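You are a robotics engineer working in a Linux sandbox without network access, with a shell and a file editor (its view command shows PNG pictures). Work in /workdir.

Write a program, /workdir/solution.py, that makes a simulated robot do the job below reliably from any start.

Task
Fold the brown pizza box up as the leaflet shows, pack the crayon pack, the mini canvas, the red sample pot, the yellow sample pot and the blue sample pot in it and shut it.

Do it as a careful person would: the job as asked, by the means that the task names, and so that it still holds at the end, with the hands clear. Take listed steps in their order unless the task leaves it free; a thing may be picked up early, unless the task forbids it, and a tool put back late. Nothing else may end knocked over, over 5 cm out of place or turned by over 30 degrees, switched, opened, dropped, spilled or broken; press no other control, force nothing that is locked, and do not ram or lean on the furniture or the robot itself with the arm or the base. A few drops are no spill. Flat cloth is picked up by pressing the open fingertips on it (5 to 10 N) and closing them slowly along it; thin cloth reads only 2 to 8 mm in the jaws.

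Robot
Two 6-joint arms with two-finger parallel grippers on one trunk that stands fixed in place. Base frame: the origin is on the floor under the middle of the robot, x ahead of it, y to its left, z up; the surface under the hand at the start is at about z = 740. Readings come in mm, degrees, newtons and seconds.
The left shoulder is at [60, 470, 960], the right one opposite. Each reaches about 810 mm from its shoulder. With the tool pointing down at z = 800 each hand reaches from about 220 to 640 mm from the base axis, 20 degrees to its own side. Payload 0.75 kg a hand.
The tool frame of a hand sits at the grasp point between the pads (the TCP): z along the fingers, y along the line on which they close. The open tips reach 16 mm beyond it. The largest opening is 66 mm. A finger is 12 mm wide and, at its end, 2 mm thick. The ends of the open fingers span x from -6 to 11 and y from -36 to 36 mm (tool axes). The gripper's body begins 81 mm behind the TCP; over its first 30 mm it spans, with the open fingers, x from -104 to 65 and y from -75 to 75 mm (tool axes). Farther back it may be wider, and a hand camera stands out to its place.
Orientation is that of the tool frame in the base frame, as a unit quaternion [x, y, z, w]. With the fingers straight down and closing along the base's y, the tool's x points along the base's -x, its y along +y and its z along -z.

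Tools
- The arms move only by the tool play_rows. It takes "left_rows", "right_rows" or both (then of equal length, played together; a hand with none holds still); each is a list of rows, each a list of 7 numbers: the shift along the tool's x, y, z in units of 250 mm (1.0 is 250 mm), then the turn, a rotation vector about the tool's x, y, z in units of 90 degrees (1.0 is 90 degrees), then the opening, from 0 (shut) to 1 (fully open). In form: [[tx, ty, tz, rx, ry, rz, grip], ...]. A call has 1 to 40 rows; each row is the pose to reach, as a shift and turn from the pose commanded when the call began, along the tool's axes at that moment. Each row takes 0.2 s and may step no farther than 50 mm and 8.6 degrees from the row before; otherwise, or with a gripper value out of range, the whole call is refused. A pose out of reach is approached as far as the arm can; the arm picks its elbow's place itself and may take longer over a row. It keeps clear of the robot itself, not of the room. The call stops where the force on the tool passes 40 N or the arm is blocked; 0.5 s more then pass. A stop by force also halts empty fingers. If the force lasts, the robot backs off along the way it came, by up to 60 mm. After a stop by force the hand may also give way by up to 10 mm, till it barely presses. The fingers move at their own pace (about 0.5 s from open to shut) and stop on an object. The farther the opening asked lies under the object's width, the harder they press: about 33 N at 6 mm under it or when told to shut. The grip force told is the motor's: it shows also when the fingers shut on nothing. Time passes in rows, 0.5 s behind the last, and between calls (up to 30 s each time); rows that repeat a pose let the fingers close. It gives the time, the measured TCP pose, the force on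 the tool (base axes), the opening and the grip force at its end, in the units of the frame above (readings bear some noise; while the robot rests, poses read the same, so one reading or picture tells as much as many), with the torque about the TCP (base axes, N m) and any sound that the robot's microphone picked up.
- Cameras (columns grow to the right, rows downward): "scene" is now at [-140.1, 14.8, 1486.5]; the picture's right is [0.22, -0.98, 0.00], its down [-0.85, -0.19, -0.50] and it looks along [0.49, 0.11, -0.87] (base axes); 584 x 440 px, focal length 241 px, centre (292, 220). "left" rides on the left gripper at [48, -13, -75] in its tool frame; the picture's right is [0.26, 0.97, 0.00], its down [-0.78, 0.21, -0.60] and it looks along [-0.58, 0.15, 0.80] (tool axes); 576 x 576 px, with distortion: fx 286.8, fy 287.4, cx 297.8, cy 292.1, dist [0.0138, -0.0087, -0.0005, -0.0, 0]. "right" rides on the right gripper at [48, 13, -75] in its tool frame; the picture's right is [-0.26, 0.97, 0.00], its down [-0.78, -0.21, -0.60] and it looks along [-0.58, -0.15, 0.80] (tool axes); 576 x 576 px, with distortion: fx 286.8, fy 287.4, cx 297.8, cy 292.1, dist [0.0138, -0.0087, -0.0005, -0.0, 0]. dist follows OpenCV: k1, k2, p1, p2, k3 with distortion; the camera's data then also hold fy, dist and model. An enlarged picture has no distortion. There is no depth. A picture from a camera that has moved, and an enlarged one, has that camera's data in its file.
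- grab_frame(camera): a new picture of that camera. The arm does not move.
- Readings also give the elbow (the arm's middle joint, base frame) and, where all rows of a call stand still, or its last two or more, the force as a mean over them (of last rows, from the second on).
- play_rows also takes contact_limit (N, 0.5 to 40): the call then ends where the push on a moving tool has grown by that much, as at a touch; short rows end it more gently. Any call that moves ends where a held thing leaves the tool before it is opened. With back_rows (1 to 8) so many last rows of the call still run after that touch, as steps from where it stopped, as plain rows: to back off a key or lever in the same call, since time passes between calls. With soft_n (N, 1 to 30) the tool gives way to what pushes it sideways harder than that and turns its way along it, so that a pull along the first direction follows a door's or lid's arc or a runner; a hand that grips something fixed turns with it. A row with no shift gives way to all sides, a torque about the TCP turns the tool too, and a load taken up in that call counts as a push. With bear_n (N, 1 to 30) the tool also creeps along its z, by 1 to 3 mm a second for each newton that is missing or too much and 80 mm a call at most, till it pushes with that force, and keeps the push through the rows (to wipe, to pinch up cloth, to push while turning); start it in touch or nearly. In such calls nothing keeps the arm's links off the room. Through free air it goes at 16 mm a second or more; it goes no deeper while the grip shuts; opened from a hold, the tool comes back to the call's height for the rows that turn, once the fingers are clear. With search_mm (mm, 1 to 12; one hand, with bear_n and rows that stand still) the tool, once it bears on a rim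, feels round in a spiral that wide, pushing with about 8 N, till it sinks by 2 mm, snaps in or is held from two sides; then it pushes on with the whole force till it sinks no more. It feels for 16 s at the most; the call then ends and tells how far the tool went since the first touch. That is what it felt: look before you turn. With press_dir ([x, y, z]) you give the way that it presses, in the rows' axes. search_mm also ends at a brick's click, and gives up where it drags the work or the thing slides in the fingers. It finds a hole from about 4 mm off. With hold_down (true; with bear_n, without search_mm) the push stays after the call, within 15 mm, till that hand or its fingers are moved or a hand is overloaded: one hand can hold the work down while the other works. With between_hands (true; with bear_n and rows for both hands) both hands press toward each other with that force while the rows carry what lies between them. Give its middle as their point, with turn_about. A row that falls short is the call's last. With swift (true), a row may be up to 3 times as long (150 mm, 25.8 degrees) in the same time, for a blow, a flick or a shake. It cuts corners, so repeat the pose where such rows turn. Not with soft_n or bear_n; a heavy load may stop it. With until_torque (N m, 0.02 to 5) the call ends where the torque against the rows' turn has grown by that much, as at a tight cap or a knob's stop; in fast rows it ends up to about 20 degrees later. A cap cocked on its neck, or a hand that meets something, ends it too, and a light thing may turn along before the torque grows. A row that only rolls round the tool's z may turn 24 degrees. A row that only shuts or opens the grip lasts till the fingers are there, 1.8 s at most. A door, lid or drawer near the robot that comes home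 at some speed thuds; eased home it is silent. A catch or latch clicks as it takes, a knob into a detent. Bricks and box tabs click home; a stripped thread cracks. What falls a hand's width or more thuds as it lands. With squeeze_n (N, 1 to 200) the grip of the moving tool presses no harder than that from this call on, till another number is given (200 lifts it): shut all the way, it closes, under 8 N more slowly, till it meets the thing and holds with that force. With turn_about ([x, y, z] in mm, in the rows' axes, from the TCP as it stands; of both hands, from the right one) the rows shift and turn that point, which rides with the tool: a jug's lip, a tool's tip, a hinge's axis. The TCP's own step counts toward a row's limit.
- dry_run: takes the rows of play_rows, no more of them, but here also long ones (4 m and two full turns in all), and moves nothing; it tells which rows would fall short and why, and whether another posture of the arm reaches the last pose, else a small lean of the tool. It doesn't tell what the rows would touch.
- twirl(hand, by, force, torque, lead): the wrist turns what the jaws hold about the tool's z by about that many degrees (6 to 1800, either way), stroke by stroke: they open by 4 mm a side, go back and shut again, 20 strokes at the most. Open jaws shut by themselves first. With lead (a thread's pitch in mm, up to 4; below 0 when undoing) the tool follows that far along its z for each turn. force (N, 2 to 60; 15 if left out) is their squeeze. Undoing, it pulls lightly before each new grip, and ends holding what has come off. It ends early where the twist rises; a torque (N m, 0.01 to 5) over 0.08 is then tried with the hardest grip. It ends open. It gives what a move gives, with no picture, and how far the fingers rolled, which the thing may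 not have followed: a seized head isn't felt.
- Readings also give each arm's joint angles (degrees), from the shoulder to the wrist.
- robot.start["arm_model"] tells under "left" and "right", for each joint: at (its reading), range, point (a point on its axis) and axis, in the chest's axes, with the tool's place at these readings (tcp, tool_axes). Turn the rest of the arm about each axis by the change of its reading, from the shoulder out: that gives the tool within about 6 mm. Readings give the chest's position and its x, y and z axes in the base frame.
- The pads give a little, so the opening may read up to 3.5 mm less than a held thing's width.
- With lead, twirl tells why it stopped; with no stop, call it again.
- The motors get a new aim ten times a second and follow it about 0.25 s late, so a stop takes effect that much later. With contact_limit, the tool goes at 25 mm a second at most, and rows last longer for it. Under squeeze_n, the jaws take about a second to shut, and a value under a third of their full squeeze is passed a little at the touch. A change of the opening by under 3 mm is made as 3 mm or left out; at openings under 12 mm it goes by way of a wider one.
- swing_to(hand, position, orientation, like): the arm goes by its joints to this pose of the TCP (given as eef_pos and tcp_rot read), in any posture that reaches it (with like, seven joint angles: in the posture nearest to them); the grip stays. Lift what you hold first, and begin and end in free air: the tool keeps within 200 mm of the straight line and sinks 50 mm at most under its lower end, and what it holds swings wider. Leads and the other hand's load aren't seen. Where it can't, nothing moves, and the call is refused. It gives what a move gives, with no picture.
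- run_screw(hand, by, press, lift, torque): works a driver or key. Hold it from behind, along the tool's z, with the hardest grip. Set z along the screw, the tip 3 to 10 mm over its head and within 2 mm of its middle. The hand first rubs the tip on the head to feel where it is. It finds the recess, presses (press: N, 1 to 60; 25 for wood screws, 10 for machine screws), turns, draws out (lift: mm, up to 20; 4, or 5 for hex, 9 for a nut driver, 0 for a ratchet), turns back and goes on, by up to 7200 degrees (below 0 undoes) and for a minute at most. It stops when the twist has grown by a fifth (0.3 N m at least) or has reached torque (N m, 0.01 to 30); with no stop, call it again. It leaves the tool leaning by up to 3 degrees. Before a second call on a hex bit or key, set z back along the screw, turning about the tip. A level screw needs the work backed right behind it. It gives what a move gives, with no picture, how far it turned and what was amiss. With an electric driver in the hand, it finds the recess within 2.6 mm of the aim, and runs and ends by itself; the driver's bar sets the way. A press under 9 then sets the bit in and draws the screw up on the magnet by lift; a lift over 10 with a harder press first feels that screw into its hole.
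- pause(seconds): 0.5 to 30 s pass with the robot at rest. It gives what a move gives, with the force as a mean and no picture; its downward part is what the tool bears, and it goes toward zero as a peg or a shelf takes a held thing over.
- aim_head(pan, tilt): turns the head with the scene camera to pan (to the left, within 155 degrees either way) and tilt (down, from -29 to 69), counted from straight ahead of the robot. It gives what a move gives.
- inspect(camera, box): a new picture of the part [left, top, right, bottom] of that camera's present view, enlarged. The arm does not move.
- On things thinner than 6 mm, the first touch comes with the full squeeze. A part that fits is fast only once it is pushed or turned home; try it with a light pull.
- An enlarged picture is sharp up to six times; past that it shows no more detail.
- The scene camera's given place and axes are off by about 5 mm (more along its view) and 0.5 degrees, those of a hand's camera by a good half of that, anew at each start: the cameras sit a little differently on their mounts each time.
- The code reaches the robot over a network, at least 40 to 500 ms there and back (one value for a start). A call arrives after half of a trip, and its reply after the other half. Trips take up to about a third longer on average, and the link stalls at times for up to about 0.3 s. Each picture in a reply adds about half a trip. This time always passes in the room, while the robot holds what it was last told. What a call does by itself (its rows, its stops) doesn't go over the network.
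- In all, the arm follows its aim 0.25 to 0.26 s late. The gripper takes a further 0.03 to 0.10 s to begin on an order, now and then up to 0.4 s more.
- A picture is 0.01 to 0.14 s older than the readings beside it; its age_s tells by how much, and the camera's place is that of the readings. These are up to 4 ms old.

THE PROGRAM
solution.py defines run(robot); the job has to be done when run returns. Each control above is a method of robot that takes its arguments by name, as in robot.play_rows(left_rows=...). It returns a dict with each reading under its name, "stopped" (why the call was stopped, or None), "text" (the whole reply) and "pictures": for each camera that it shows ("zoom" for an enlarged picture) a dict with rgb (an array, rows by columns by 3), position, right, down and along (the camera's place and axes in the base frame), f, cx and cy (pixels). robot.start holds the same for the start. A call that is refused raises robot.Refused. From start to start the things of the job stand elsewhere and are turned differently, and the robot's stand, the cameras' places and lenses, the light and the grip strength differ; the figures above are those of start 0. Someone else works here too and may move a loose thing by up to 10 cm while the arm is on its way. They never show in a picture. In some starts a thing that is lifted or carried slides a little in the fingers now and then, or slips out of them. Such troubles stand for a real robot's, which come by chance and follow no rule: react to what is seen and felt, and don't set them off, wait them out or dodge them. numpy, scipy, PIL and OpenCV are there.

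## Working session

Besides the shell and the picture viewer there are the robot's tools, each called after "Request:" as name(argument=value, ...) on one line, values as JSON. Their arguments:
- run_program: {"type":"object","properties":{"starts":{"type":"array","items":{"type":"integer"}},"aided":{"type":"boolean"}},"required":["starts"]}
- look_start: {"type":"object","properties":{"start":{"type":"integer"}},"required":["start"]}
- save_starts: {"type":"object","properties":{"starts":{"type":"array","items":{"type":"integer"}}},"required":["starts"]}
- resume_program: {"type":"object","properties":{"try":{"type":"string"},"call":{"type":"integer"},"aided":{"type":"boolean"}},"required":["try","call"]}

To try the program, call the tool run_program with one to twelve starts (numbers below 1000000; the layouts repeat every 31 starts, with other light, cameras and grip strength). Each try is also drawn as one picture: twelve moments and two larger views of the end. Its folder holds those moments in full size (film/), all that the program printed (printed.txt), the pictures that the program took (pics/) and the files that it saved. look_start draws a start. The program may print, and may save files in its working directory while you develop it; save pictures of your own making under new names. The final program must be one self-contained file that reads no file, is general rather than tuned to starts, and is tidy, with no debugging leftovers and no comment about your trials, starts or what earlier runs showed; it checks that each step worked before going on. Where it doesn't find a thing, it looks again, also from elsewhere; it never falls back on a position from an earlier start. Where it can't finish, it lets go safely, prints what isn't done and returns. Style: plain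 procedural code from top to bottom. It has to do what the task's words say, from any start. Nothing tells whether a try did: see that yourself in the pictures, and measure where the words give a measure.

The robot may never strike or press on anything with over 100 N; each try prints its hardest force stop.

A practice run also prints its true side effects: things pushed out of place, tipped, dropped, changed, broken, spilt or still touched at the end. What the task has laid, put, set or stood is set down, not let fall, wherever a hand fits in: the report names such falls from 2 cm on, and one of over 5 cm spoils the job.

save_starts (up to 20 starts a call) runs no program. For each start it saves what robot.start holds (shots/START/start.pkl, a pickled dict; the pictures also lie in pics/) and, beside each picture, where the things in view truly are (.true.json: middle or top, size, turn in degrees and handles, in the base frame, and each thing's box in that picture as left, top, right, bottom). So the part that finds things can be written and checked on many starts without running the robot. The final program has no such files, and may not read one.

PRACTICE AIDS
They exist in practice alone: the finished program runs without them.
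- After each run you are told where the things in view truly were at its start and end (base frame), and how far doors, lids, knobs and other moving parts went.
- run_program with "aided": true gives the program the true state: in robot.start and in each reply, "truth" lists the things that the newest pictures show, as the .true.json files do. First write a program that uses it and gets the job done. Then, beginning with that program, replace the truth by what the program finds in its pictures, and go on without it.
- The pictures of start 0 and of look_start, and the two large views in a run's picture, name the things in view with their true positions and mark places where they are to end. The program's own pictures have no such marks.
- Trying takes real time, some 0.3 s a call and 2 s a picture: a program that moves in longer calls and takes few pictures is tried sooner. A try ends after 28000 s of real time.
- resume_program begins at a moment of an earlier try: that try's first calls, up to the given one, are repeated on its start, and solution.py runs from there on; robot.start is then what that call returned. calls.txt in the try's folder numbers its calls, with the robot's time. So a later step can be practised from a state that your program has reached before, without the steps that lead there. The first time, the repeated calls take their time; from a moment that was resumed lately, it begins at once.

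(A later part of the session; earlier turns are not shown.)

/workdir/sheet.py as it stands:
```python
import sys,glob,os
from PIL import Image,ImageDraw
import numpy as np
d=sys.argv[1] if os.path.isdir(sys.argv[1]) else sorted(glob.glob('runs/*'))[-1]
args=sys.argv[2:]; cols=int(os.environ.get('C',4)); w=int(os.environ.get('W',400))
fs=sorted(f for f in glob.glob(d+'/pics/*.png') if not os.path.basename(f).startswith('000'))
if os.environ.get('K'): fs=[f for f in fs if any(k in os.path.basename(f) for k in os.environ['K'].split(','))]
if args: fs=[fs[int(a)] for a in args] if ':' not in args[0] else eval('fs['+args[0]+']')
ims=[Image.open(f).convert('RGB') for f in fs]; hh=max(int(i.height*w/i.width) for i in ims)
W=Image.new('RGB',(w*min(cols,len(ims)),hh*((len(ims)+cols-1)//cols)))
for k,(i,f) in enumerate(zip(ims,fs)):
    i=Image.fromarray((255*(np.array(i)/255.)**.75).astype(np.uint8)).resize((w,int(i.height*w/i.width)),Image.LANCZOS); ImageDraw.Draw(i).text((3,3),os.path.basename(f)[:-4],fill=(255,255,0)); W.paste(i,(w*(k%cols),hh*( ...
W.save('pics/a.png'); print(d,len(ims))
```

View /workdir/pics/a.png

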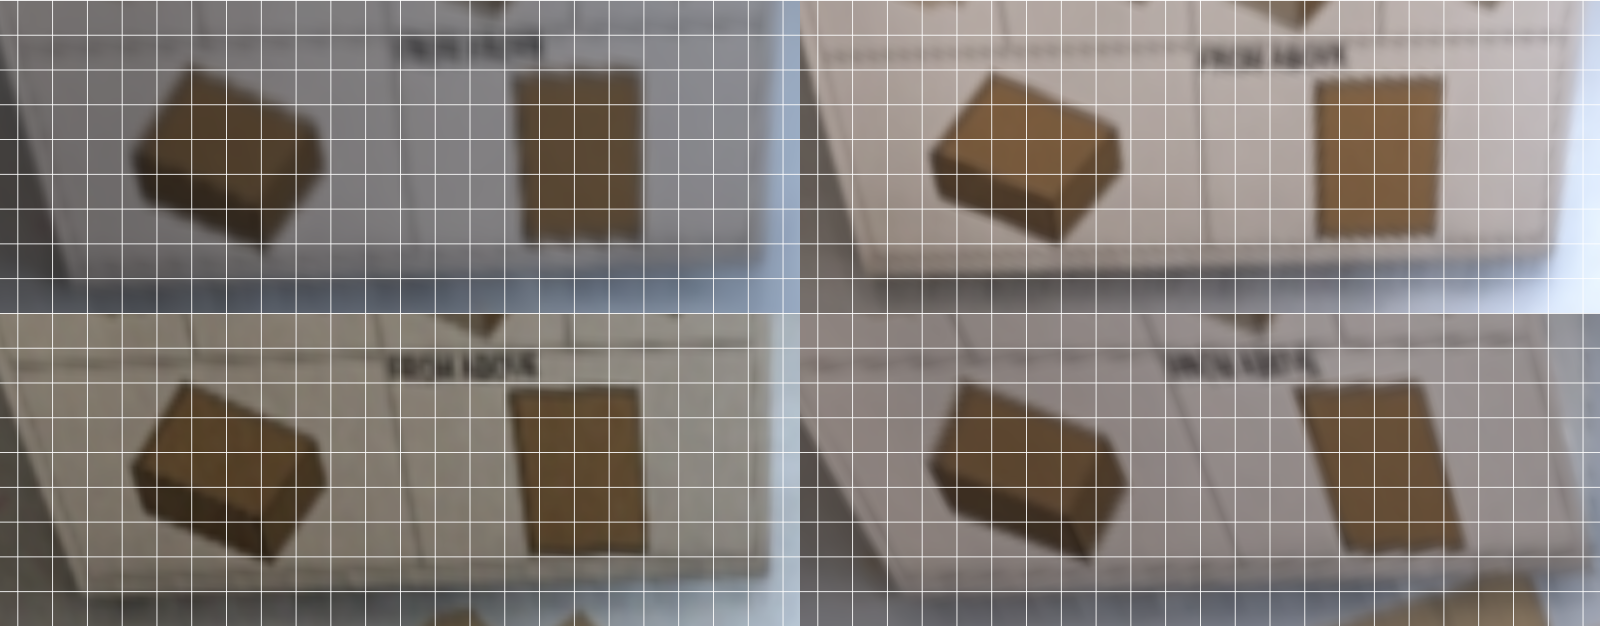

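```bash
cd /workdir; cat mk.sh last.sh; wc -l dev/*.py | tail -80; cat dev/a_base.py dev/b_move.py
```

```text
#!/bin/bash
cd /workdir; cat "$@" > solution.py; python3 -c "import ast;ast.parse(open('/workdir/solution.py').read())"
#!/bin/bash
cd /workdir; d=$(ls -d runs/* | tail -1); cat $d/log.txt | tail -${N:-200} | sed "s/left /L/g; s/right /R/g; s/front ear/fe/g; s/back ear/be/g; s/front wall/F/g; s/wall top/T/g; s/inner wall/I/g; s/side/s/g; s/: /=/g; s/'//g; s/\.0,/,/g; s/  */ /g"; tail -3 $d/printed.txt | cut -c1-300; python3 sheet.py $d "$@" 2>/dev/null; tail -1 $d/calls.txt
   131 dev/a_base.py
   139 dev/b_move.py
   393 dev/c_see.py
   122 dev/d_cal.py
    50 dev/dbg.py
    20 dev/dbg2.py
    26 dev/dims.py
    22 dev/dry.py
    12 dev/e1.py
    12 dev/e10.py
    15 dev/e11.py
    10 dev/e12.py
     9 dev/e13.py
    25 dev/e14.py
    26 dev/e15.py
    19 dev/e16.py
    21 dev/e17.py
    19 dev/e18.py
    14 dev/e19.py
    24 dev/e2.py
    13 dev/e20.py
    17 dev/e21.py
    19 dev/e22.py
     4 dev/e23.py
     5 dev/e24.py
     3 dev/e25.py
    19 dev/e26.py
    23 dev/e3.py
    11 dev/e30.py
    30 dev/e4.py
    49 dev/e5.py
    20 dev/e6.py
    11 dev/e7.py
    11 dev/e8.py
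    28 dev/e9.py
   103 dev/e_things.py
    48 dev/f1.py
    16 dev/f2.py
    55 dev/f3.py
    30 dev/f4.py
    14 dev/f5.py
    38 dev/f6.py
    54 dev/flat.py
    23 dev/kin.py
    81 dev/lib0.py
    23 dev/rect.py
     8 dev/t1.py
     4 dev/t2.py
    11 dev/t3.py
    23 dev/t4.py
    17 dev/t5.py
    18 dev/t6.py
    18 dev/t7.py
    20 dev/t8.py
    25 dev/tl.py
    29 dev/v1.py
    25 dev/v10.py
     6 dev/v11.py
    15 dev/v12.py
    20 dev/v13.py
     7 dev/v2.py
     8 dev/v3.py
    27 dev/v4.py
    22 dev/v5.py
    12 dev/v6.py
     8 dev/v7.py
    15 dev/v8.py
    10 dev/v9.py
  2205 total
import re
import time
import cv2
import numpy as np
from scipy.spatial import ConvexHull
from scipy.spatial.transform import Rotation

HANDS = ('left', 'right')
SIDE = {'left': -1, 'right': 1}
TABLE = 740.0
UP = np.array([0., 0., 1.])
DOWN = np.diag([-1., 1., -1.])
S = {}


class GiveUp(Exception):
    """A step cannot be done."""


# ---------------------------------------------------------------- geometry

def vec(*a):
    return np.array(a, float)


def unit(v):
    v = np.asarray(v, float)
    return v / np.linalg.norm(v)


def turn(rotvec):
    """Rotation matrix of a rotation vector given in degrees."""
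    return cv2.Rodrigues(np.radians(np.asarray(rotvec, float)))[0]


def turn_of(R):
    return np.degrees(Rotation.from_matrix(R).as_rotvec())


def rx(a):
    c, s = np.cos(np.radians(a)), np.sin(np.radians(a))
    return np.array([[1, 0, 0], [0, c, -s], [0, s, c]])


def ry(a):
    c, s = np.cos(np.radians(a)), np.sin(np.radians(a))
    return np.array([[c, 0, s], [0, 1, 0], [-s, 0, c]])


def rz(a):
    c, s = np.cos(np.radians(a)), np.sin(np.radians(a))
    return np.array([[c, -s, 0], [s, c, 0], [0, 0, 1]])


def heading(v):
    return np.degrees(np.arctan2(v[1], v[0]))


def wrap(a):
    return (a + 180) % 360 - 180


def frame(z, y):
    """Tool axes with the fingers along z, closing as nearly as possible along y."""
    z = unit(z)
    x = unit(np.cross(y, z))
    return np.c_[x, np.cross(z, x), z]


# ---------------------------------------------------------------- arm model

LIMITS = np.array([[-175, 175], [-104, 70], [2, 178], [-175, 175], [-105, 126], [-175, 175]], float)
FLANGE = np.array([[0, 0, 1], [0, 1, 0], [-1, 0, 0.]])
STIFFNESS = vec(2.6, 3.5, 5.5, 1.3, 2.4, 1.0)
UPPER_ARM, FOREARM, HAND = vec(60, 0, 300), 300., 200.


def shoulder(hand):
    return vec(60, -470 * SIDE[hand], 960)


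def chain(hand, q):
    """A point and the axis of each joint, and the TCP's place and axes."""
    s, sh = SIDE[hand], shoulder(hand)
    R1 = rz(s * q[0])
    R2 = R1 @ ry(q[1])
    R3 = R2 @ ry(q[2] - 90)
    R4 = R3 @ rx(s * q[3])
    R5 = R4 @ ry(q[4])
    R6 = R5 @ rx(s * q[5])
    elbow = sh + R2 @ UPPER_ARM
    wrist = elbow + R3[:, 0] * FOREARM
    axes = np.array([s * UP, R1[:, 1], R1[:, 1], s * R3[:, 0], R4[:, 1], s * R5[:, 0]])
    return np.array([sh, sh, elbow, wrist, wrist, wrist]), axes, wrist + HAND * R6[:, 0], R6 @ FLANGE


def forward(hand, q):
    return chain(hand, q)[2:]


def inverse(hand, p, R, flip=False):
    """Joint angles (elbow up) for a TCP pose, or None beyond the arm's length."""
    s = SIDE[hand]
    d = p - HAND * R[:, 2] - shoulder(hand)
    r, a = np.hypot(d[0], d[1]), np.linalg.norm(UPPER_ARM)
    far = np.hypot(r, d[2])
    c = (a * a + far * far - FOREARM ** 2) / (2 * a * far)
    if abs(c) > 1:
        return None
    rise = np.arctan2(d[2], r) + np.arccos(c)
    q1 = np.degrees(np.arctan2(UPPER_ARM[2], UPPER_ARM[0]) - rise)
    pitch = -np.degrees(np.arctan2(d[2] - a * np.sin(rise), r - a * np.cos(rise)))
    M = (rz(heading(d)) @ ry(pitch)).T @ R @ FLANGE.T
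    f = -1 if flip else 1
    return vec(s * heading(d), q1, pitch - q1 + 90,
               s * np.degrees(np.arctan2(f * M[1, 0], -f * M[2, 0])),
               f * np.degrees(np.arccos(np.clip(M[0, 0], -1, 1))),
               s * np.degrees(np.arctan2(f * M[0, 1], f * M[0, 2])))


def joint_room(q):
    return -99. if q is None else min((q - LIMITS[:, 0]).min(), (LIMITS[:, 1] - q).min())


def friction_band(hand, q):
    """Middle and half width of the lead that the command needs over each joint to move it."""
    points, axes, p, R = chain(hand, q)
    lever = -np.cross(p - 120 * R[:, 2] - points, UP)
    lever = (lever * axes).sum(1) / 300
    middle = vec(0, -0.13 - 0.90 * lever[1], -0.2 * lever[2], -2.4 * lever[3], -0.07 - 1.2 * lever[4], 0)
    return middle, vec(0.18, 0.62 + 0.34 * abs(lever[1]), 0.42, 0.2, 0.27, 0.2)


# ---------------------------------------------------------------- motion

def call(name, **args):
    reply = getattr(S['robot'], name)(**args)
    if 'left_eef_pos' in reply:
        S['now'] = reply
    hook(name, reply)
    return reply


def read_pose(hand):
    now = S['now']
    return np.array(now[hand + '_eef_pos'], float), Rotation.from_quat(now[hand + '_tcp_rot']).as_matrix()


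def read_joints(hand):
    told = np.delete(np.array(S['now'][hand + '_joint angles'], float), 2)
    finer = inverse(hand, *read_pose(hand), told[4] < 0)
    return finer if finer is not None and abs(finer - told).max() < 0.5 else told


def joints(hand):
    """The joint angles as they are believed truly to be."""
    return read_joints(hand) + S['offset'][hand]


def pose(hand):
    return forward(hand, joints(hand))


def aim(hand):
    return forward(hand, S['aim'][hand])


def opening(hand):
    return S['now'][hand + '_grip_width']


def start_motion(robot):
    S.update(robot=robot, now=robot.start, offset={h: np.zeros(6) for h in HANDS},
             mount={c: np.zeros(6) for c in HANDS + ('scene',)})
    S.update(aim={h: joints(h) for h in HANDS}, lean={h: np.zeros(6) for h in HANDS},
             push={h: np.zeros(3) for h in HANDS}, command={h: read_pose(h) for h in HANDS},
             grip={h: min(66., opening(h)) for h in HANDS})


def command_for(hand, q, lean, push=np.zeros(3)):
    """The pose to command so that the joints stand at q while the fingertips exert the push."""
    middle, half = friction_band(hand, q)
    points, axes, p, R = chain(hand, q)
    torque = (np.cross(p + 16 * R[:, 2] - points, push) * axes).sum(1) / 1000
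    return forward(hand, q - S['offset'][hand] + middle + half * lean + torque / STIFFNESS)


def trace(hand, way, step=15.):
    """Joint angles, openings and pushes along straight lines through (place, axes, opening, push) points."""
    q, grip, push = S['aim'][hand], S['grip'][hand], S['push'][hand]
    p0, R0 = forward(hand, q)
    steps = []
    for point in way:
        p, R, g, f = [old if new is None else new
                      for old, new in zip((p0, R0, grip, np.zeros(3)), tuple(point) + (None,) * 3)]
        swing = turn_of(R0.T @ R)
        n = max(1, int(np.ceil(max(np.linalg.norm(p - p0) / step, np.linalg.norm(swing) / min(5.5, step / 2.5),
                                   np.linalg.norm(f - push) / 6) - 1e-6)))
        for t in np.arange(1, n + 1) / n:
            new = inverse(hand, p0 + t * (p - p0), R0 @ turn(t * swing), q[4] < 0)
            if joint_room(new) < 0 or abs(new - q).max() > 40:
                raise GiveUp('the %s arm cannot follow its way' % hand)
            q = new
            steps.append((q, grip + t * (g - grip), push + t * (f - push)))
        p0, R0, grip, push = p, R, g, f
    return steps


def commands(hand, track, length, rest):
    """Poses to command along a joint track, each joint led by its friction."""
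    q, lean = S['aim'][hand], S['lean'][hand]
    track = track + [track[-1]] * (length - len(track) + (2 if rest else 0))
    result = []
    for i, (new, grip, push) in enumerate(track):
        lean = np.clip(lean + (new - q) / 0.12, -1, 1) * (i < length + 1)
        q = new
        result.append(command_for(hand, q, lean, push) + (grip, q, lean, push))
    return result


def rows_to(hand, poses):
    """Rows from the pose last commanded, with steps put in where the first pose is far off."""
    p0, R0 = S['command'][hand]
    return [np.r_[R0.T @ (p - p0) / 250, turn_of(R0.T @ R) / 90, np.clip(g / 66, 0, 1)].tolist() for p, R, g, *_ in poses]


def play(tracks, rest=True, **options):
    """Play joint tracks. Returns why it was stopped, if it was."""
    length = max(len(t) for t in tracks.values())
    todo = {h: commands(h, t, length, rest) for h, t in tracks.items()}
    for attempt in range(40):
        count = min(40, len(todo[next(iter(todo))]))
        if count == 0:
            return None
        reply = call('play_rows', **{h + '_rows': rows_to(h, todo[h][:count]) for h in todo}, **options)
        why = reply['stopped']
        row = re.search(r'row (\d+)', why or '')
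        done = min(count, int(row.group(1))) if row else count
        for h in todo:
            p, R, S['grip'][h], S['aim'][h], S['lean'][h], S['push'][h] = todo[h][done - 1]
            S['command'][h] = p, R
            todo[h] = todo[h][done:]
        if why:
            harmless = 'held thing' in why and not S.get('carrying')
            for h in HANDS:
                if h in todo and not harmless:
                    S['aim'][h], S['lean'][h], S['push'][h] = joints(h), np.zeros(6), np.zeros(3)
                settle(h)
            if not harmless:
                return why
    return 'stopped too often'


def settle(hand):
    """Command the hand's aim as an absolute pose."""
    q = S['aim'][hand]
    place, axes = command_for(hand, q, S['lean'][hand], S['push'][hand])
    call('swing_to', hand=hand, position=place.tolist(), orientation=Rotation.from_matrix(axes).as_quat().tolist(),
         like=np.insert(q - S['offset'][hand], 2, 0).tolist())
    S['command'][hand] = place, axes


def move(hand, *way, step=15., **options):
    return play({hand: trace(hand, way, step)}, **options)


def jump(hand, p, R, *_):
    """A free move by the joints."""
    S['aim'][hand], S['lean'][hand], S['push'][hand] = inverse(hand, p, R), np.zeros(6), np.zeros(3)
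    settle(hand)
```

```bash
cd /workdir; cat dev/c_see.py
```

```text
# ---------------------------------------------------------------- the card

CARD = 1.6
NEAR, FAR = -1, 1
END = {NEAR: 'near', FAR: 'far'}


def mirrored(half):
    return half + [(-u, v) for u, v in half[::-1]]


def card_panels():
    """Each panel's parent, a point on its crease, the way it leads off and its outline, all in the flat blank."""
    panels = {
        'base': (None, None, None, mirrored([(91, -94.6), (91, 94.6)])),
        'front': ('base', (0, -94.6), (0, -1), mirrored([(90.5, -146.6), (90.5, -94.6)])),
        'top': ('front', (0, -146.6), (0, -1), mirrored([(89, -151.5), (89, -146.6)])),
        'inner': ('top', (0, -151.5), (0, -1),
                  mirrored([(32.5, -201), (34.5, -203), (65.5, -203), (67.5, -201), (85, -201), (88, -151.5)])),
        'back': ('base', (0, 94.6), (0, 1), mirrored([(90.5, 94.6), (90.5, 146.6)])),
        'lid': ('back', (0, 146.6), (0, 1), mirrored([(87.5, 146.6), (87.5, 328.8)])),
        'flap': ('lid', (0, 328.8), (0, 1), mirrored([(82.5, 328.8), (71.5, 373)]))}
    for s, end in END.items():
        def own(outline):
            return [(s * u, v) for u, v in outline][::s]
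        panels[end + ' side'] = ('base', (91 * s, 0), (s, 0), own([(91, -92.2), (142.3, -92.2), (142.3, 92.2), (91, 92.2)]))
        panels[end + ' front ear'] = (end + ' side', (0, -92.2), (0, -1),
                                      own([(92.5, -92.2), (92.5, -150.5), (131, -150.5), (141, -131), (141, -92.2)]))
        panels[end + ' back ear'] = (end + ' side', (0, 92.2), (0, 1),
                                     own([(92.5, 92.2), (141, 92.2), (141, 128.5), (131, 148), (92.5, 148)]))
        panels[end + ' wing'] = ('lid', (87.5 * s, 0), (s, 0),
                                 own([(87.5, 149), (96, 152), (105, 159), (114, 170), (123, 184), (131.5, 201),
                                      (131.5, 306.5), (87.5, 323.5)]))
    return panels


PANELS = card_panels()


def rim_points(outline, step=4.):
    """Points along an outline, and the outward direction at each."""
    points, outward = [], []
    corners = np.c_[outline, np.zeros(len(outline))]
    for a, b in zip(corners, np.roll(corners, -1, 0)):
        length = np.linalg.norm(b - a)
        if length > 7:
            for t in np.linspace(2.5, length - 2.5, int(length / step)):
                points.append(a + (b - a) * t / length)
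                outward.append(np.cross(b - a, UP) / length)
    return np.array(points), np.array(outward)


RIMS = {name: rim_points(panel[3]) for name, panel in PANELS.items()}
OWNER = np.concatenate([[name] * len(RIMS[name][0]) for name in PANELS])
BOUNDS = {name: ConvexHull(panel[3]).equations for name, panel in PANELS.items()}


def with_children(names):
    family = list(names)
    for name, panel in PANELS.items():
        if panel[0] in family:
            family.append(name)
    return family


def placements(box):
    """Axes and origin that take each panel from the flat blank to its place. The box is a dict of its
    x, y and yaw and of the angles of its creases."""
    placed = {'base': (rz(box['yaw']), vec(box['x'], box['y'], TABLE + CARD / 2))}
    for name, (parent, point, way, _) in list(PANELS.items())[1:]:
        R, t = placed[parent]
        if box.get(name):
            bend, point = turn(vec(way[1], -way[0], 0) * box[name]), vec(*point, 0)
            R, t = R @ bend, t + R @ (point - bend @ point)
        placed[name] = R, t
    return placed


def card_shapes(box, names=PANELS):
    placed = placements(box)
    return [np.array(PANELS[n][3]) @ placed[n][0][:, :2].T + placed[n][1] for n in names]


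# ---------------------------------------------------------------- pictures

DECK = (175., 836.)


def block(xs, ys, zs):
    return np.array([(x, y, z) for x in xs for y in ys for z in zs], float)


def hand_shapes(p, R, width):
    """Convex pieces that hold the fingers and the gripper's body."""
    pieces = [block((-106, 67), (-77, 77), (-80, -125)), block((36, 62), (-28, 28), (-55, -85)), block((-40, 40), (-40, 40), (-125, -230))]
    for s in (-1, 1):
        finger = np.r_[block((-5, 11), (-1, 4), (17,)), block((-30, 36), (-1, 40), (-45, -81))]
        pieces.append((finger + [0, width / 2, 0]) * [1, s, 1])
    return [piece @ R.T + p for piece in pieces]


def arm_shapes(hand, q, width):
    points, axes, p, R = chain(hand, q)
    ball = np.r_[26 * block((-1, 1), (-1, 1), (-1, 1)), 45 * np.eye(3), -45 * np.eye(3)]
    return hand_shapes(p, R, width) + [np.r_[a + ball, b + ball] for a, b in ((points[0], points[2]), (points[2], points[3]))]


def colour_of(picture):
    """The picture as a pinhole camera takes it, and that camera's matrix."""
    K = np.array([[picture['f'], 0, picture['cx']], [0, picture.get('fy', picture['f']), picture['cy']], [0, 0, 1]])
    rgb = np.asarray(picture['rgb'], np.float32)
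    if 'dist' in picture:
        maps = cv2.initUndistortRectifyMap(K, np.asarray(picture['dist'], float), None, K, rgb.shape[1::-1], cv2.CV_32FC1)
        rgb = cv2.remap(rgb, *maps, cv2.INTER_LINEAR, borderMode=cv2.BORDER_REPLICATE)
    return cv2.GaussianBlur(rgb, (0, 0), 0.8), K


def view_of(camera, picture):
    rgb, K = colour_of(picture)
    U, _, V = np.linalg.svd(np.c_[picture['right'], picture['down'], picture['along']])
    view = dict(camera=camera, rgb=rgb, K=K, brown=(rgb[..., 0] - rgb[..., 2]) / (rgb.sum(2) + 30), light=rgb.mean(2),
                given=(U @ V, np.array(picture['position'], float)),
                joints={h: read_joints(h) for h in HANDS}, width={h: opening(h) for h in HANDS})
    if camera in HANDS:
        p, R = forward(camera, view['joints'][camera])
        view['given'] = R.T @ view['given'][0], R.T @ (view['given'][1] - p)
    locate(view, S['offset'], S['mount'])
    view['hidden'] = hidden_in(view)
    return view


def locate(view, offset, mount):
    """Put the view's camera where the calibration has it."""
    camera = view['camera']
    R, t = view['given']
    R, t = R @ turn(mount[camera][:3]), t + mount[camera][3:]
    if camera in HANDS:
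        p, Q = forward(camera, view['joints'][camera] + offset[camera])
        R, t = Q @ R, p + Q @ t
    view['R'], view['t'] = R, t


def project(view, points):
    local = (points - view['t']) @ view['R']
    return (local / np.maximum(local[..., 2:], 1e-3)) @ view['K'][:2].T


def rays_through(view, pixels):
    return np.c_[pixels, np.ones(len(pixels))] @ np.linalg.inv(view['K']).T @ view['R'].T


def on_level(view, pixels, z):
    """Where the rays through these pixels meet a level plane."""
    rays = rays_through(view, pixels)
    return view['t'] + rays * (z - view['t'][2]) / np.minimum(rays[:, 2:], -1e-3)


def paint(view, shapes, solid=False, shrink=1):
    """Mask of flat outlines, or of the hulls of point sets."""
    rows, columns = view['light'].shape
    mask = np.zeros((rows // shrink, columns // shrink), np.uint8)
    for shape in shapes:
        depth = (shape - view['t']) @ view['R'][:, 2] - 8
        if depth.min() < 0:
            count = len(shape)
            pairs = [(i, j) for i in range(count) for j in range(count)] if solid else [(i, (i + 1) % count) for i in range(count)]
            kept = []
            for i, j in pairs:
                if depth[i] >= 0:
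                    kept.append(shape[i])
                if depth[i] * depth[j] < 0:
                    kept.append(shape[i] + (shape[j] - shape[i]) * depth[i] / (depth[i] - depth[j]))
            if not kept:
                continue
            shape = np.array(kept)
        outline = np.round(((project(view, shape) + 0.5) / shrink - 0.5) * 8).astype(np.int32)
        cv2.fillPoly(mask, [cv2.convexHull(outline) if solid else outline], 1, shift=3)
    return mask


def hidden_in(view):
    """Where the robot's own parts may hide the table."""
    shapes = [block((-100, DECK[0]), (-700, 700), (DECK[1], DECK[1] - 30))]
    for h in HANDS:
        pieces = arm_shapes(h, view['joints'][h] + S['offset'][h], view['width'][h])
        shapes += pieces[3:5] if h == view['camera'] else pieces
    return cv2.dilate(paint(view, shapes, True), np.ones((5, 5), np.uint8))


def sample(image, pixels, outside=None):
    x, y = pixels[..., 0].astype(np.float32), pixels[..., 1].astype(np.float32)
    if outside is None:
        return cv2.remap(image, x, y, cv2.INTER_LINEAR, borderMode=cv2.BORDER_REPLICATE)
    return cv2.remap(image, x, y, cv2.INTER_NEAREST, borderMode=cv2.BORDER_CONSTANT, borderValue=outside)


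def rim_in_place(box):
    """The rim points of all panels, with the outward direction and the panel's normal at each."""
    placed = placements(box)
    points = np.concatenate([RIMS[n][0] @ R.T + t for n, (R, t) in placed.items()])
    outward = np.concatenate([RIMS[n][1] @ R.T for n, (R, t) in placed.items()])
    normal = np.concatenate([np.tile(R[:, 2], (len(RIMS[n][0]), 1)) for n, (R, t) in placed.items()])
    return points + 0.3 * outward, outward, normal


def first_hit(view, box, pixels):
    """Depth and normal of the nearest panel behind each pixel."""
    rays = rays_through(view, pixels)
    depth, normal = np.full(len(rays), np.inf), np.zeros((len(rays), 3))
    for name, (R, t) in placements(box).items():
        eye, way = (view['t'] - t) @ R, rays @ R
        far = -eye[2] / (way[:, 2] + 1e-12)
        flat = eye[:2] + far[:, None] * way[:, :2]
        hit = (far > 0) & (far < depth) & (flat @ BOUNDS[name][:, :2].T < -BOUNDS[name][:, 2]).all(1)
        depth[hit], normal[hit] = far[hit], R[:, 2]
    return depth, normal


def edge_profiles(view, box, reach):
    """For each rim point that should show as an edge, how much of an edge the picture has across it, up to
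    reach pixels to either side. Against the table the card is browner; against itself it is shaded differently."""
    points, outward, normal = rim_in_place(box)
    at = project(view, points)
    along = project(view, points + 0.3 * np.cross(normal, outward)) - at
    length = np.linalg.norm(along, axis=1)
    across = along[:, ::-1] * [1, -1] / (length[:, None] + 1e-9)
    across *= np.sign(((project(view, points + 0.3 * outward) - at) * across).sum(1))[:, None]
    shift = normal * CARD / 2 * np.sign(((project(view, points + normal) - at) * across).sum(1))[:, None]
    at = project(view, points + shift)
    around = at[:, None] + across[:, None] * vec(0, 3, 6, -3)[:, None]
    own_depth = (points - view['t']) @ view['R'][:, 2]
    index = np.flatnonzero((sample(view['hidden'], around, 1) == 0).all(1) & (own_depth > 30))
    depth, behind = first_hit(view, box, around[index].reshape(-1, 2))
    depth, behind = depth.reshape(-1, 4), behind.reshape(-1, 4, 3)
    outline = np.isinf(depth[:, 1:3]).all(1)
    inner = np.isfinite(depth[:, 1:3]).all(1) & (abs((behind[:, 1] * behind[:, 3]).sum(1)) < 0.9)
    shows = (depth[:, 0] > own_depth[index] - 4) & np.isfinite(depth[:, 3]) & (outline | inner)
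    index, outline = index[shows], outline[shows]
    steps = np.arange(-reach - 1.5, reach + 1.6, 0.5)
    strength = np.zeros((len(index), len(steps) - 6))
    if len(index):
        line = at[index, None] + across[index, None] * steps[:, None]
        brown, light, hidden = sample(view['brown'], line), sample(view['light'], line), sample(view['hidden'], line, 1)
        browner = (brown[:, :-6] - brown[:, 6:]) * (light[:, 6:] > 0.6 * light[:, :-6]) / 0.07
        shaded = abs(np.log((light[:, :-6] + 5) / (light[:, 6:] + 5))) / 0.2
        strength = np.where(outline[:, None], browner, shaded) * (hidden[:, :-6] + hidden[:, 6:] == 0)
    return dict(index=index, outline=outline, shift=shift[index], at=at[index], across=across[index],
                span=np.minimum(length[index] * 13, 6), steps=steps[3:-3], strength=strength)


def match_edges(view, box, reach, among=None):
    """Find the card's edges near the expected ones. Gives the rim points' numbers, their shifts to the face that
    makes the edge, the pixels found and the directions searched, scaled by their weight."""
    e = edge_profiles(view, box, reach)
    wanted = np.ones(len(e['index']), bool) if among is None else among[e['index']]
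    view['expected'] = (wanted & e['outline']).sum()
    strength = e['strength']
    best, peak = strength.argmax(1), strength.max(1)
    weight = np.clip(strength - 0.6 * peak[:, None], 0, None) * (abs(np.arange(len(e['steps'])) - best[:, None]) < 5)
    found = e['at'] + e['across'] * ((weight * e['steps']).sum(1) / (weight.sum(1) + 1e-9))[:, None]
    good = wanted & (peak > 0.5)
    return e['index'][good], e['shift'][good], found[good], (e['across'] * np.where(e['outline'], 1, 0.4)[:, None])[good]


def misfit(view, points, match):
    index, shift, found, across = match
    return ((project(view, points[index] + shift) - found) * across).sum(1)


def solve(residuals, x, prior, spread, scale, rounds=3):
    """Robust least squares with a prior. Gives the solution, its covariance and the residuals."""
    x = np.array(x, float)
    for k in range(rounds):
        r = residuals(x)
        if k == 0:
            J = np.array([(residuals(x + step) - r) / 0.01 for step in 0.01 * np.eye(len(x))]).T
        weight = 1 / (1 + (r / scale) ** 2) ** 2 / (2 * scale) ** 2
        information = J.T @ (J * weight[:, None]) + np.diag(1 / spread ** 2)
        x -= np.linalg.solve(information, J.T @ (weight * r) + (x - prior) / spread ** 2)
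    return x, np.linalg.inv(information), residuals(x)


GRID = 4.
GRID_X, GRID_Y = np.arange(-150, 1100, GRID), np.arange(-650, 1100, GRID)
POSE = ('x', 'y', 'yaw')


def from_above(view, image, xs, ys, z=TABLE):
    """The picture laid out on a level plane, and where that plane is seen."""
    points = np.stack(np.meshgrid(xs, ys, [z], indexing='ij'), -1)[:, :, 0]
    pixels = project(view, points)
    return sample(image, pixels), sample(view['hidden'], pixels, 1) == 0


def slopes(image):
    return np.dstack(np.gradient(image)).astype(np.float32)


def search_card(view, box, turns, within=2000., blur=1.5):
    """The box moved and turned to where its silhouette fits the brown edges best."""
    brown, seen = from_above(view, view['brown'], GRID_X, GRID_Y)
    edges = slopes(cv2.GaussianBlur(brown, (0, 0), 0.8))
    strength = np.linalg.norm(edges, axis=2, keepdims=True)
    edges *= np.minimum(strength, 0.025) / (strength + 1e-6) * cv2.erode(seen.astype(np.uint8), np.ones((5, 5), np.uint8))[..., None]
    best = -1, box
    for extra in turns:
        turned = dict(box, yaw=box['yaw'] + extra)
        shadows = [view['t'][:2] + (s - view['t'])[:, :2] * (TABLE - view['t'][2]) / (s - view['t'])[:, 2:] for s in card_shapes(turned)]
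        low = np.concatenate(shadows).min(0) - 20
        mask = np.zeros(((np.concatenate(shadows).max(0) + 20 - low) / GRID).astype(int), np.uint8)
        for shadow in shadows:
            cv2.fillPoly(mask, [np.round((shadow - low)[:, ::-1] / GRID * 8).astype(np.int32)], 1, shift=3)
        score = cv2.matchTemplate(edges, slopes(cv2.GaussianBlur(mask.astype(np.float32), (0, 0), blur)), cv2.TM_CCORR)
        dx, dy = GRID_X[:score.shape[0]] - low[0], GRID_Y[:score.shape[1]] - low[1]
        score *= np.hypot(dx[:, None], dy) < within
        i, j = np.unravel_index(score.argmax(), score.shape)
        if score[i, j] > best[0]:
            best = score[i, j], dict(turned, x=box['x'] + dx[i], y=box['y'] + dy[j])
    return best[1]


def match_freely(view, box, reaches):
    """Match the outline while the camera may be anywhere near its place. Gives the match, or None if it is poor."""
    R, t = view['R'], view['t']
    points = rim_in_place(box)[0]
    middle = vec(box['x'], box['y'], TABLE)

    def residuals(x):
        view['R'], view['t'] = turn(x[:3]) @ R, middle + turn(x[:3]) @ (t - middle) + x[3:]
        return misfit(view, points, match)
    x = np.zeros(6)
    for reach in reaches:
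        match = match_edges(view, box, reach)
        if len(match[0]) < 30:
            break
        x, _, r = solve(residuals, x, 0 * x, vec(3, 3, 3, 15, 15, 15), max(0.5, reach / 4))
    view['R'], view['t'] = R, t
    if len(match[0]) < 30 or (abs(r) < 0.8).sum() < max(50, 0.55 * view['expected']):
        return None
    return [part[abs(r) < 1] for part in match]


def grab(camera):
    return view_of(camera, call('grab_frame', camera=camera)['pictures'][camera])


def enlarge(points, margin=25.):
    """An enlarged picture from the scene camera that shows these points."""
    whole = S['whole']
    locate(whole, S['offset'], S['mount'])
    pixels = project(whole, (np.asarray(points)[:, None] + block((-margin, margin), (-margin, margin), (0,))).reshape(-1, 3))
    size = vec(*whole['light'].shape[::-1])
    span = size * np.clip((np.ptp(pixels, axis=0) / size).max(), 1 / 6, 1)
    low = np.clip((pixels.min(0) + pixels.max(0) - span) / 2, 0, size - span)
    reply = call('inspect', camera='scene', box=[int(round(a)) for a in (*low, *(low + span))])
    return view_of('scene', reply['pictures']['zoom'])


def fit_box(views, box, spreads, reaches, among=None):
    """Fit the box's figures named in spreads. Gives the box, the share of its outline found and how sure the fit is."""
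    names = list(spreads)
    prior = vec(*[box.get(n, 0.) for n in names])

    def residuals(x):
        points = rim_in_place(dict(box, **dict(zip(names, x))))[0]
        return np.concatenate([misfit(view, points, match) for view, match in zip(views, matches)])
    x = prior
    for reach in reaches:
        box = dict(box, **dict(zip(names, x)))
        matches = [match_edges(view, box, reach * (1 if view['camera'] == 'scene' else 1.5), among) for view in views]
        x, covariance, r = solve(residuals, x, prior, vec(*spreads.values()), max(0.8, reach / 3))
    on_outline = np.concatenate([np.linalg.norm(match[3], axis=1) > 0.7 for match in matches])
    share = (on_outline & (abs(r) < 2)).sum() / max(30, sum(view['expected'] for view in views))
    return dict(box, **dict(zip(names, x))), share, np.sqrt(np.diag(covariance))


def agreement(views, box):
    total = 0
    for view in views:
        e = edge_profiles(view, box, 1.5 if view['camera'] == 'scene' else 3)
        total += (e['span'] * (np.clip(e['strength'].max(1), 0, 1) - np.where(e['outline'], 0.55, 0.4))).sum()
    return total


def measure_box(views, box, loose, stray):
    if stray:
        box = search_card(views[0], box, range(-int(4 + stray / 6), int(5 + stray / 6), 2), stray, 0.8)
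    place = dict(x=10., y=10., yaw=3.)
    box = fit_box(views, box, place, (8, 5, 3), ~np.isin(OWNER, with_children(loose)))[0]
    for name in loose * min(2, len(loose)):
        box[name] = max(np.arange(0, 125, 2.5), key=lambda angle: agreement(views, dict(box, **{name: angle})))
    bent = {name: 2. for name in PANELS if box.get(name)}
    return fit_box(views, box, dict(place, **bent), (4, 3, 3))
```

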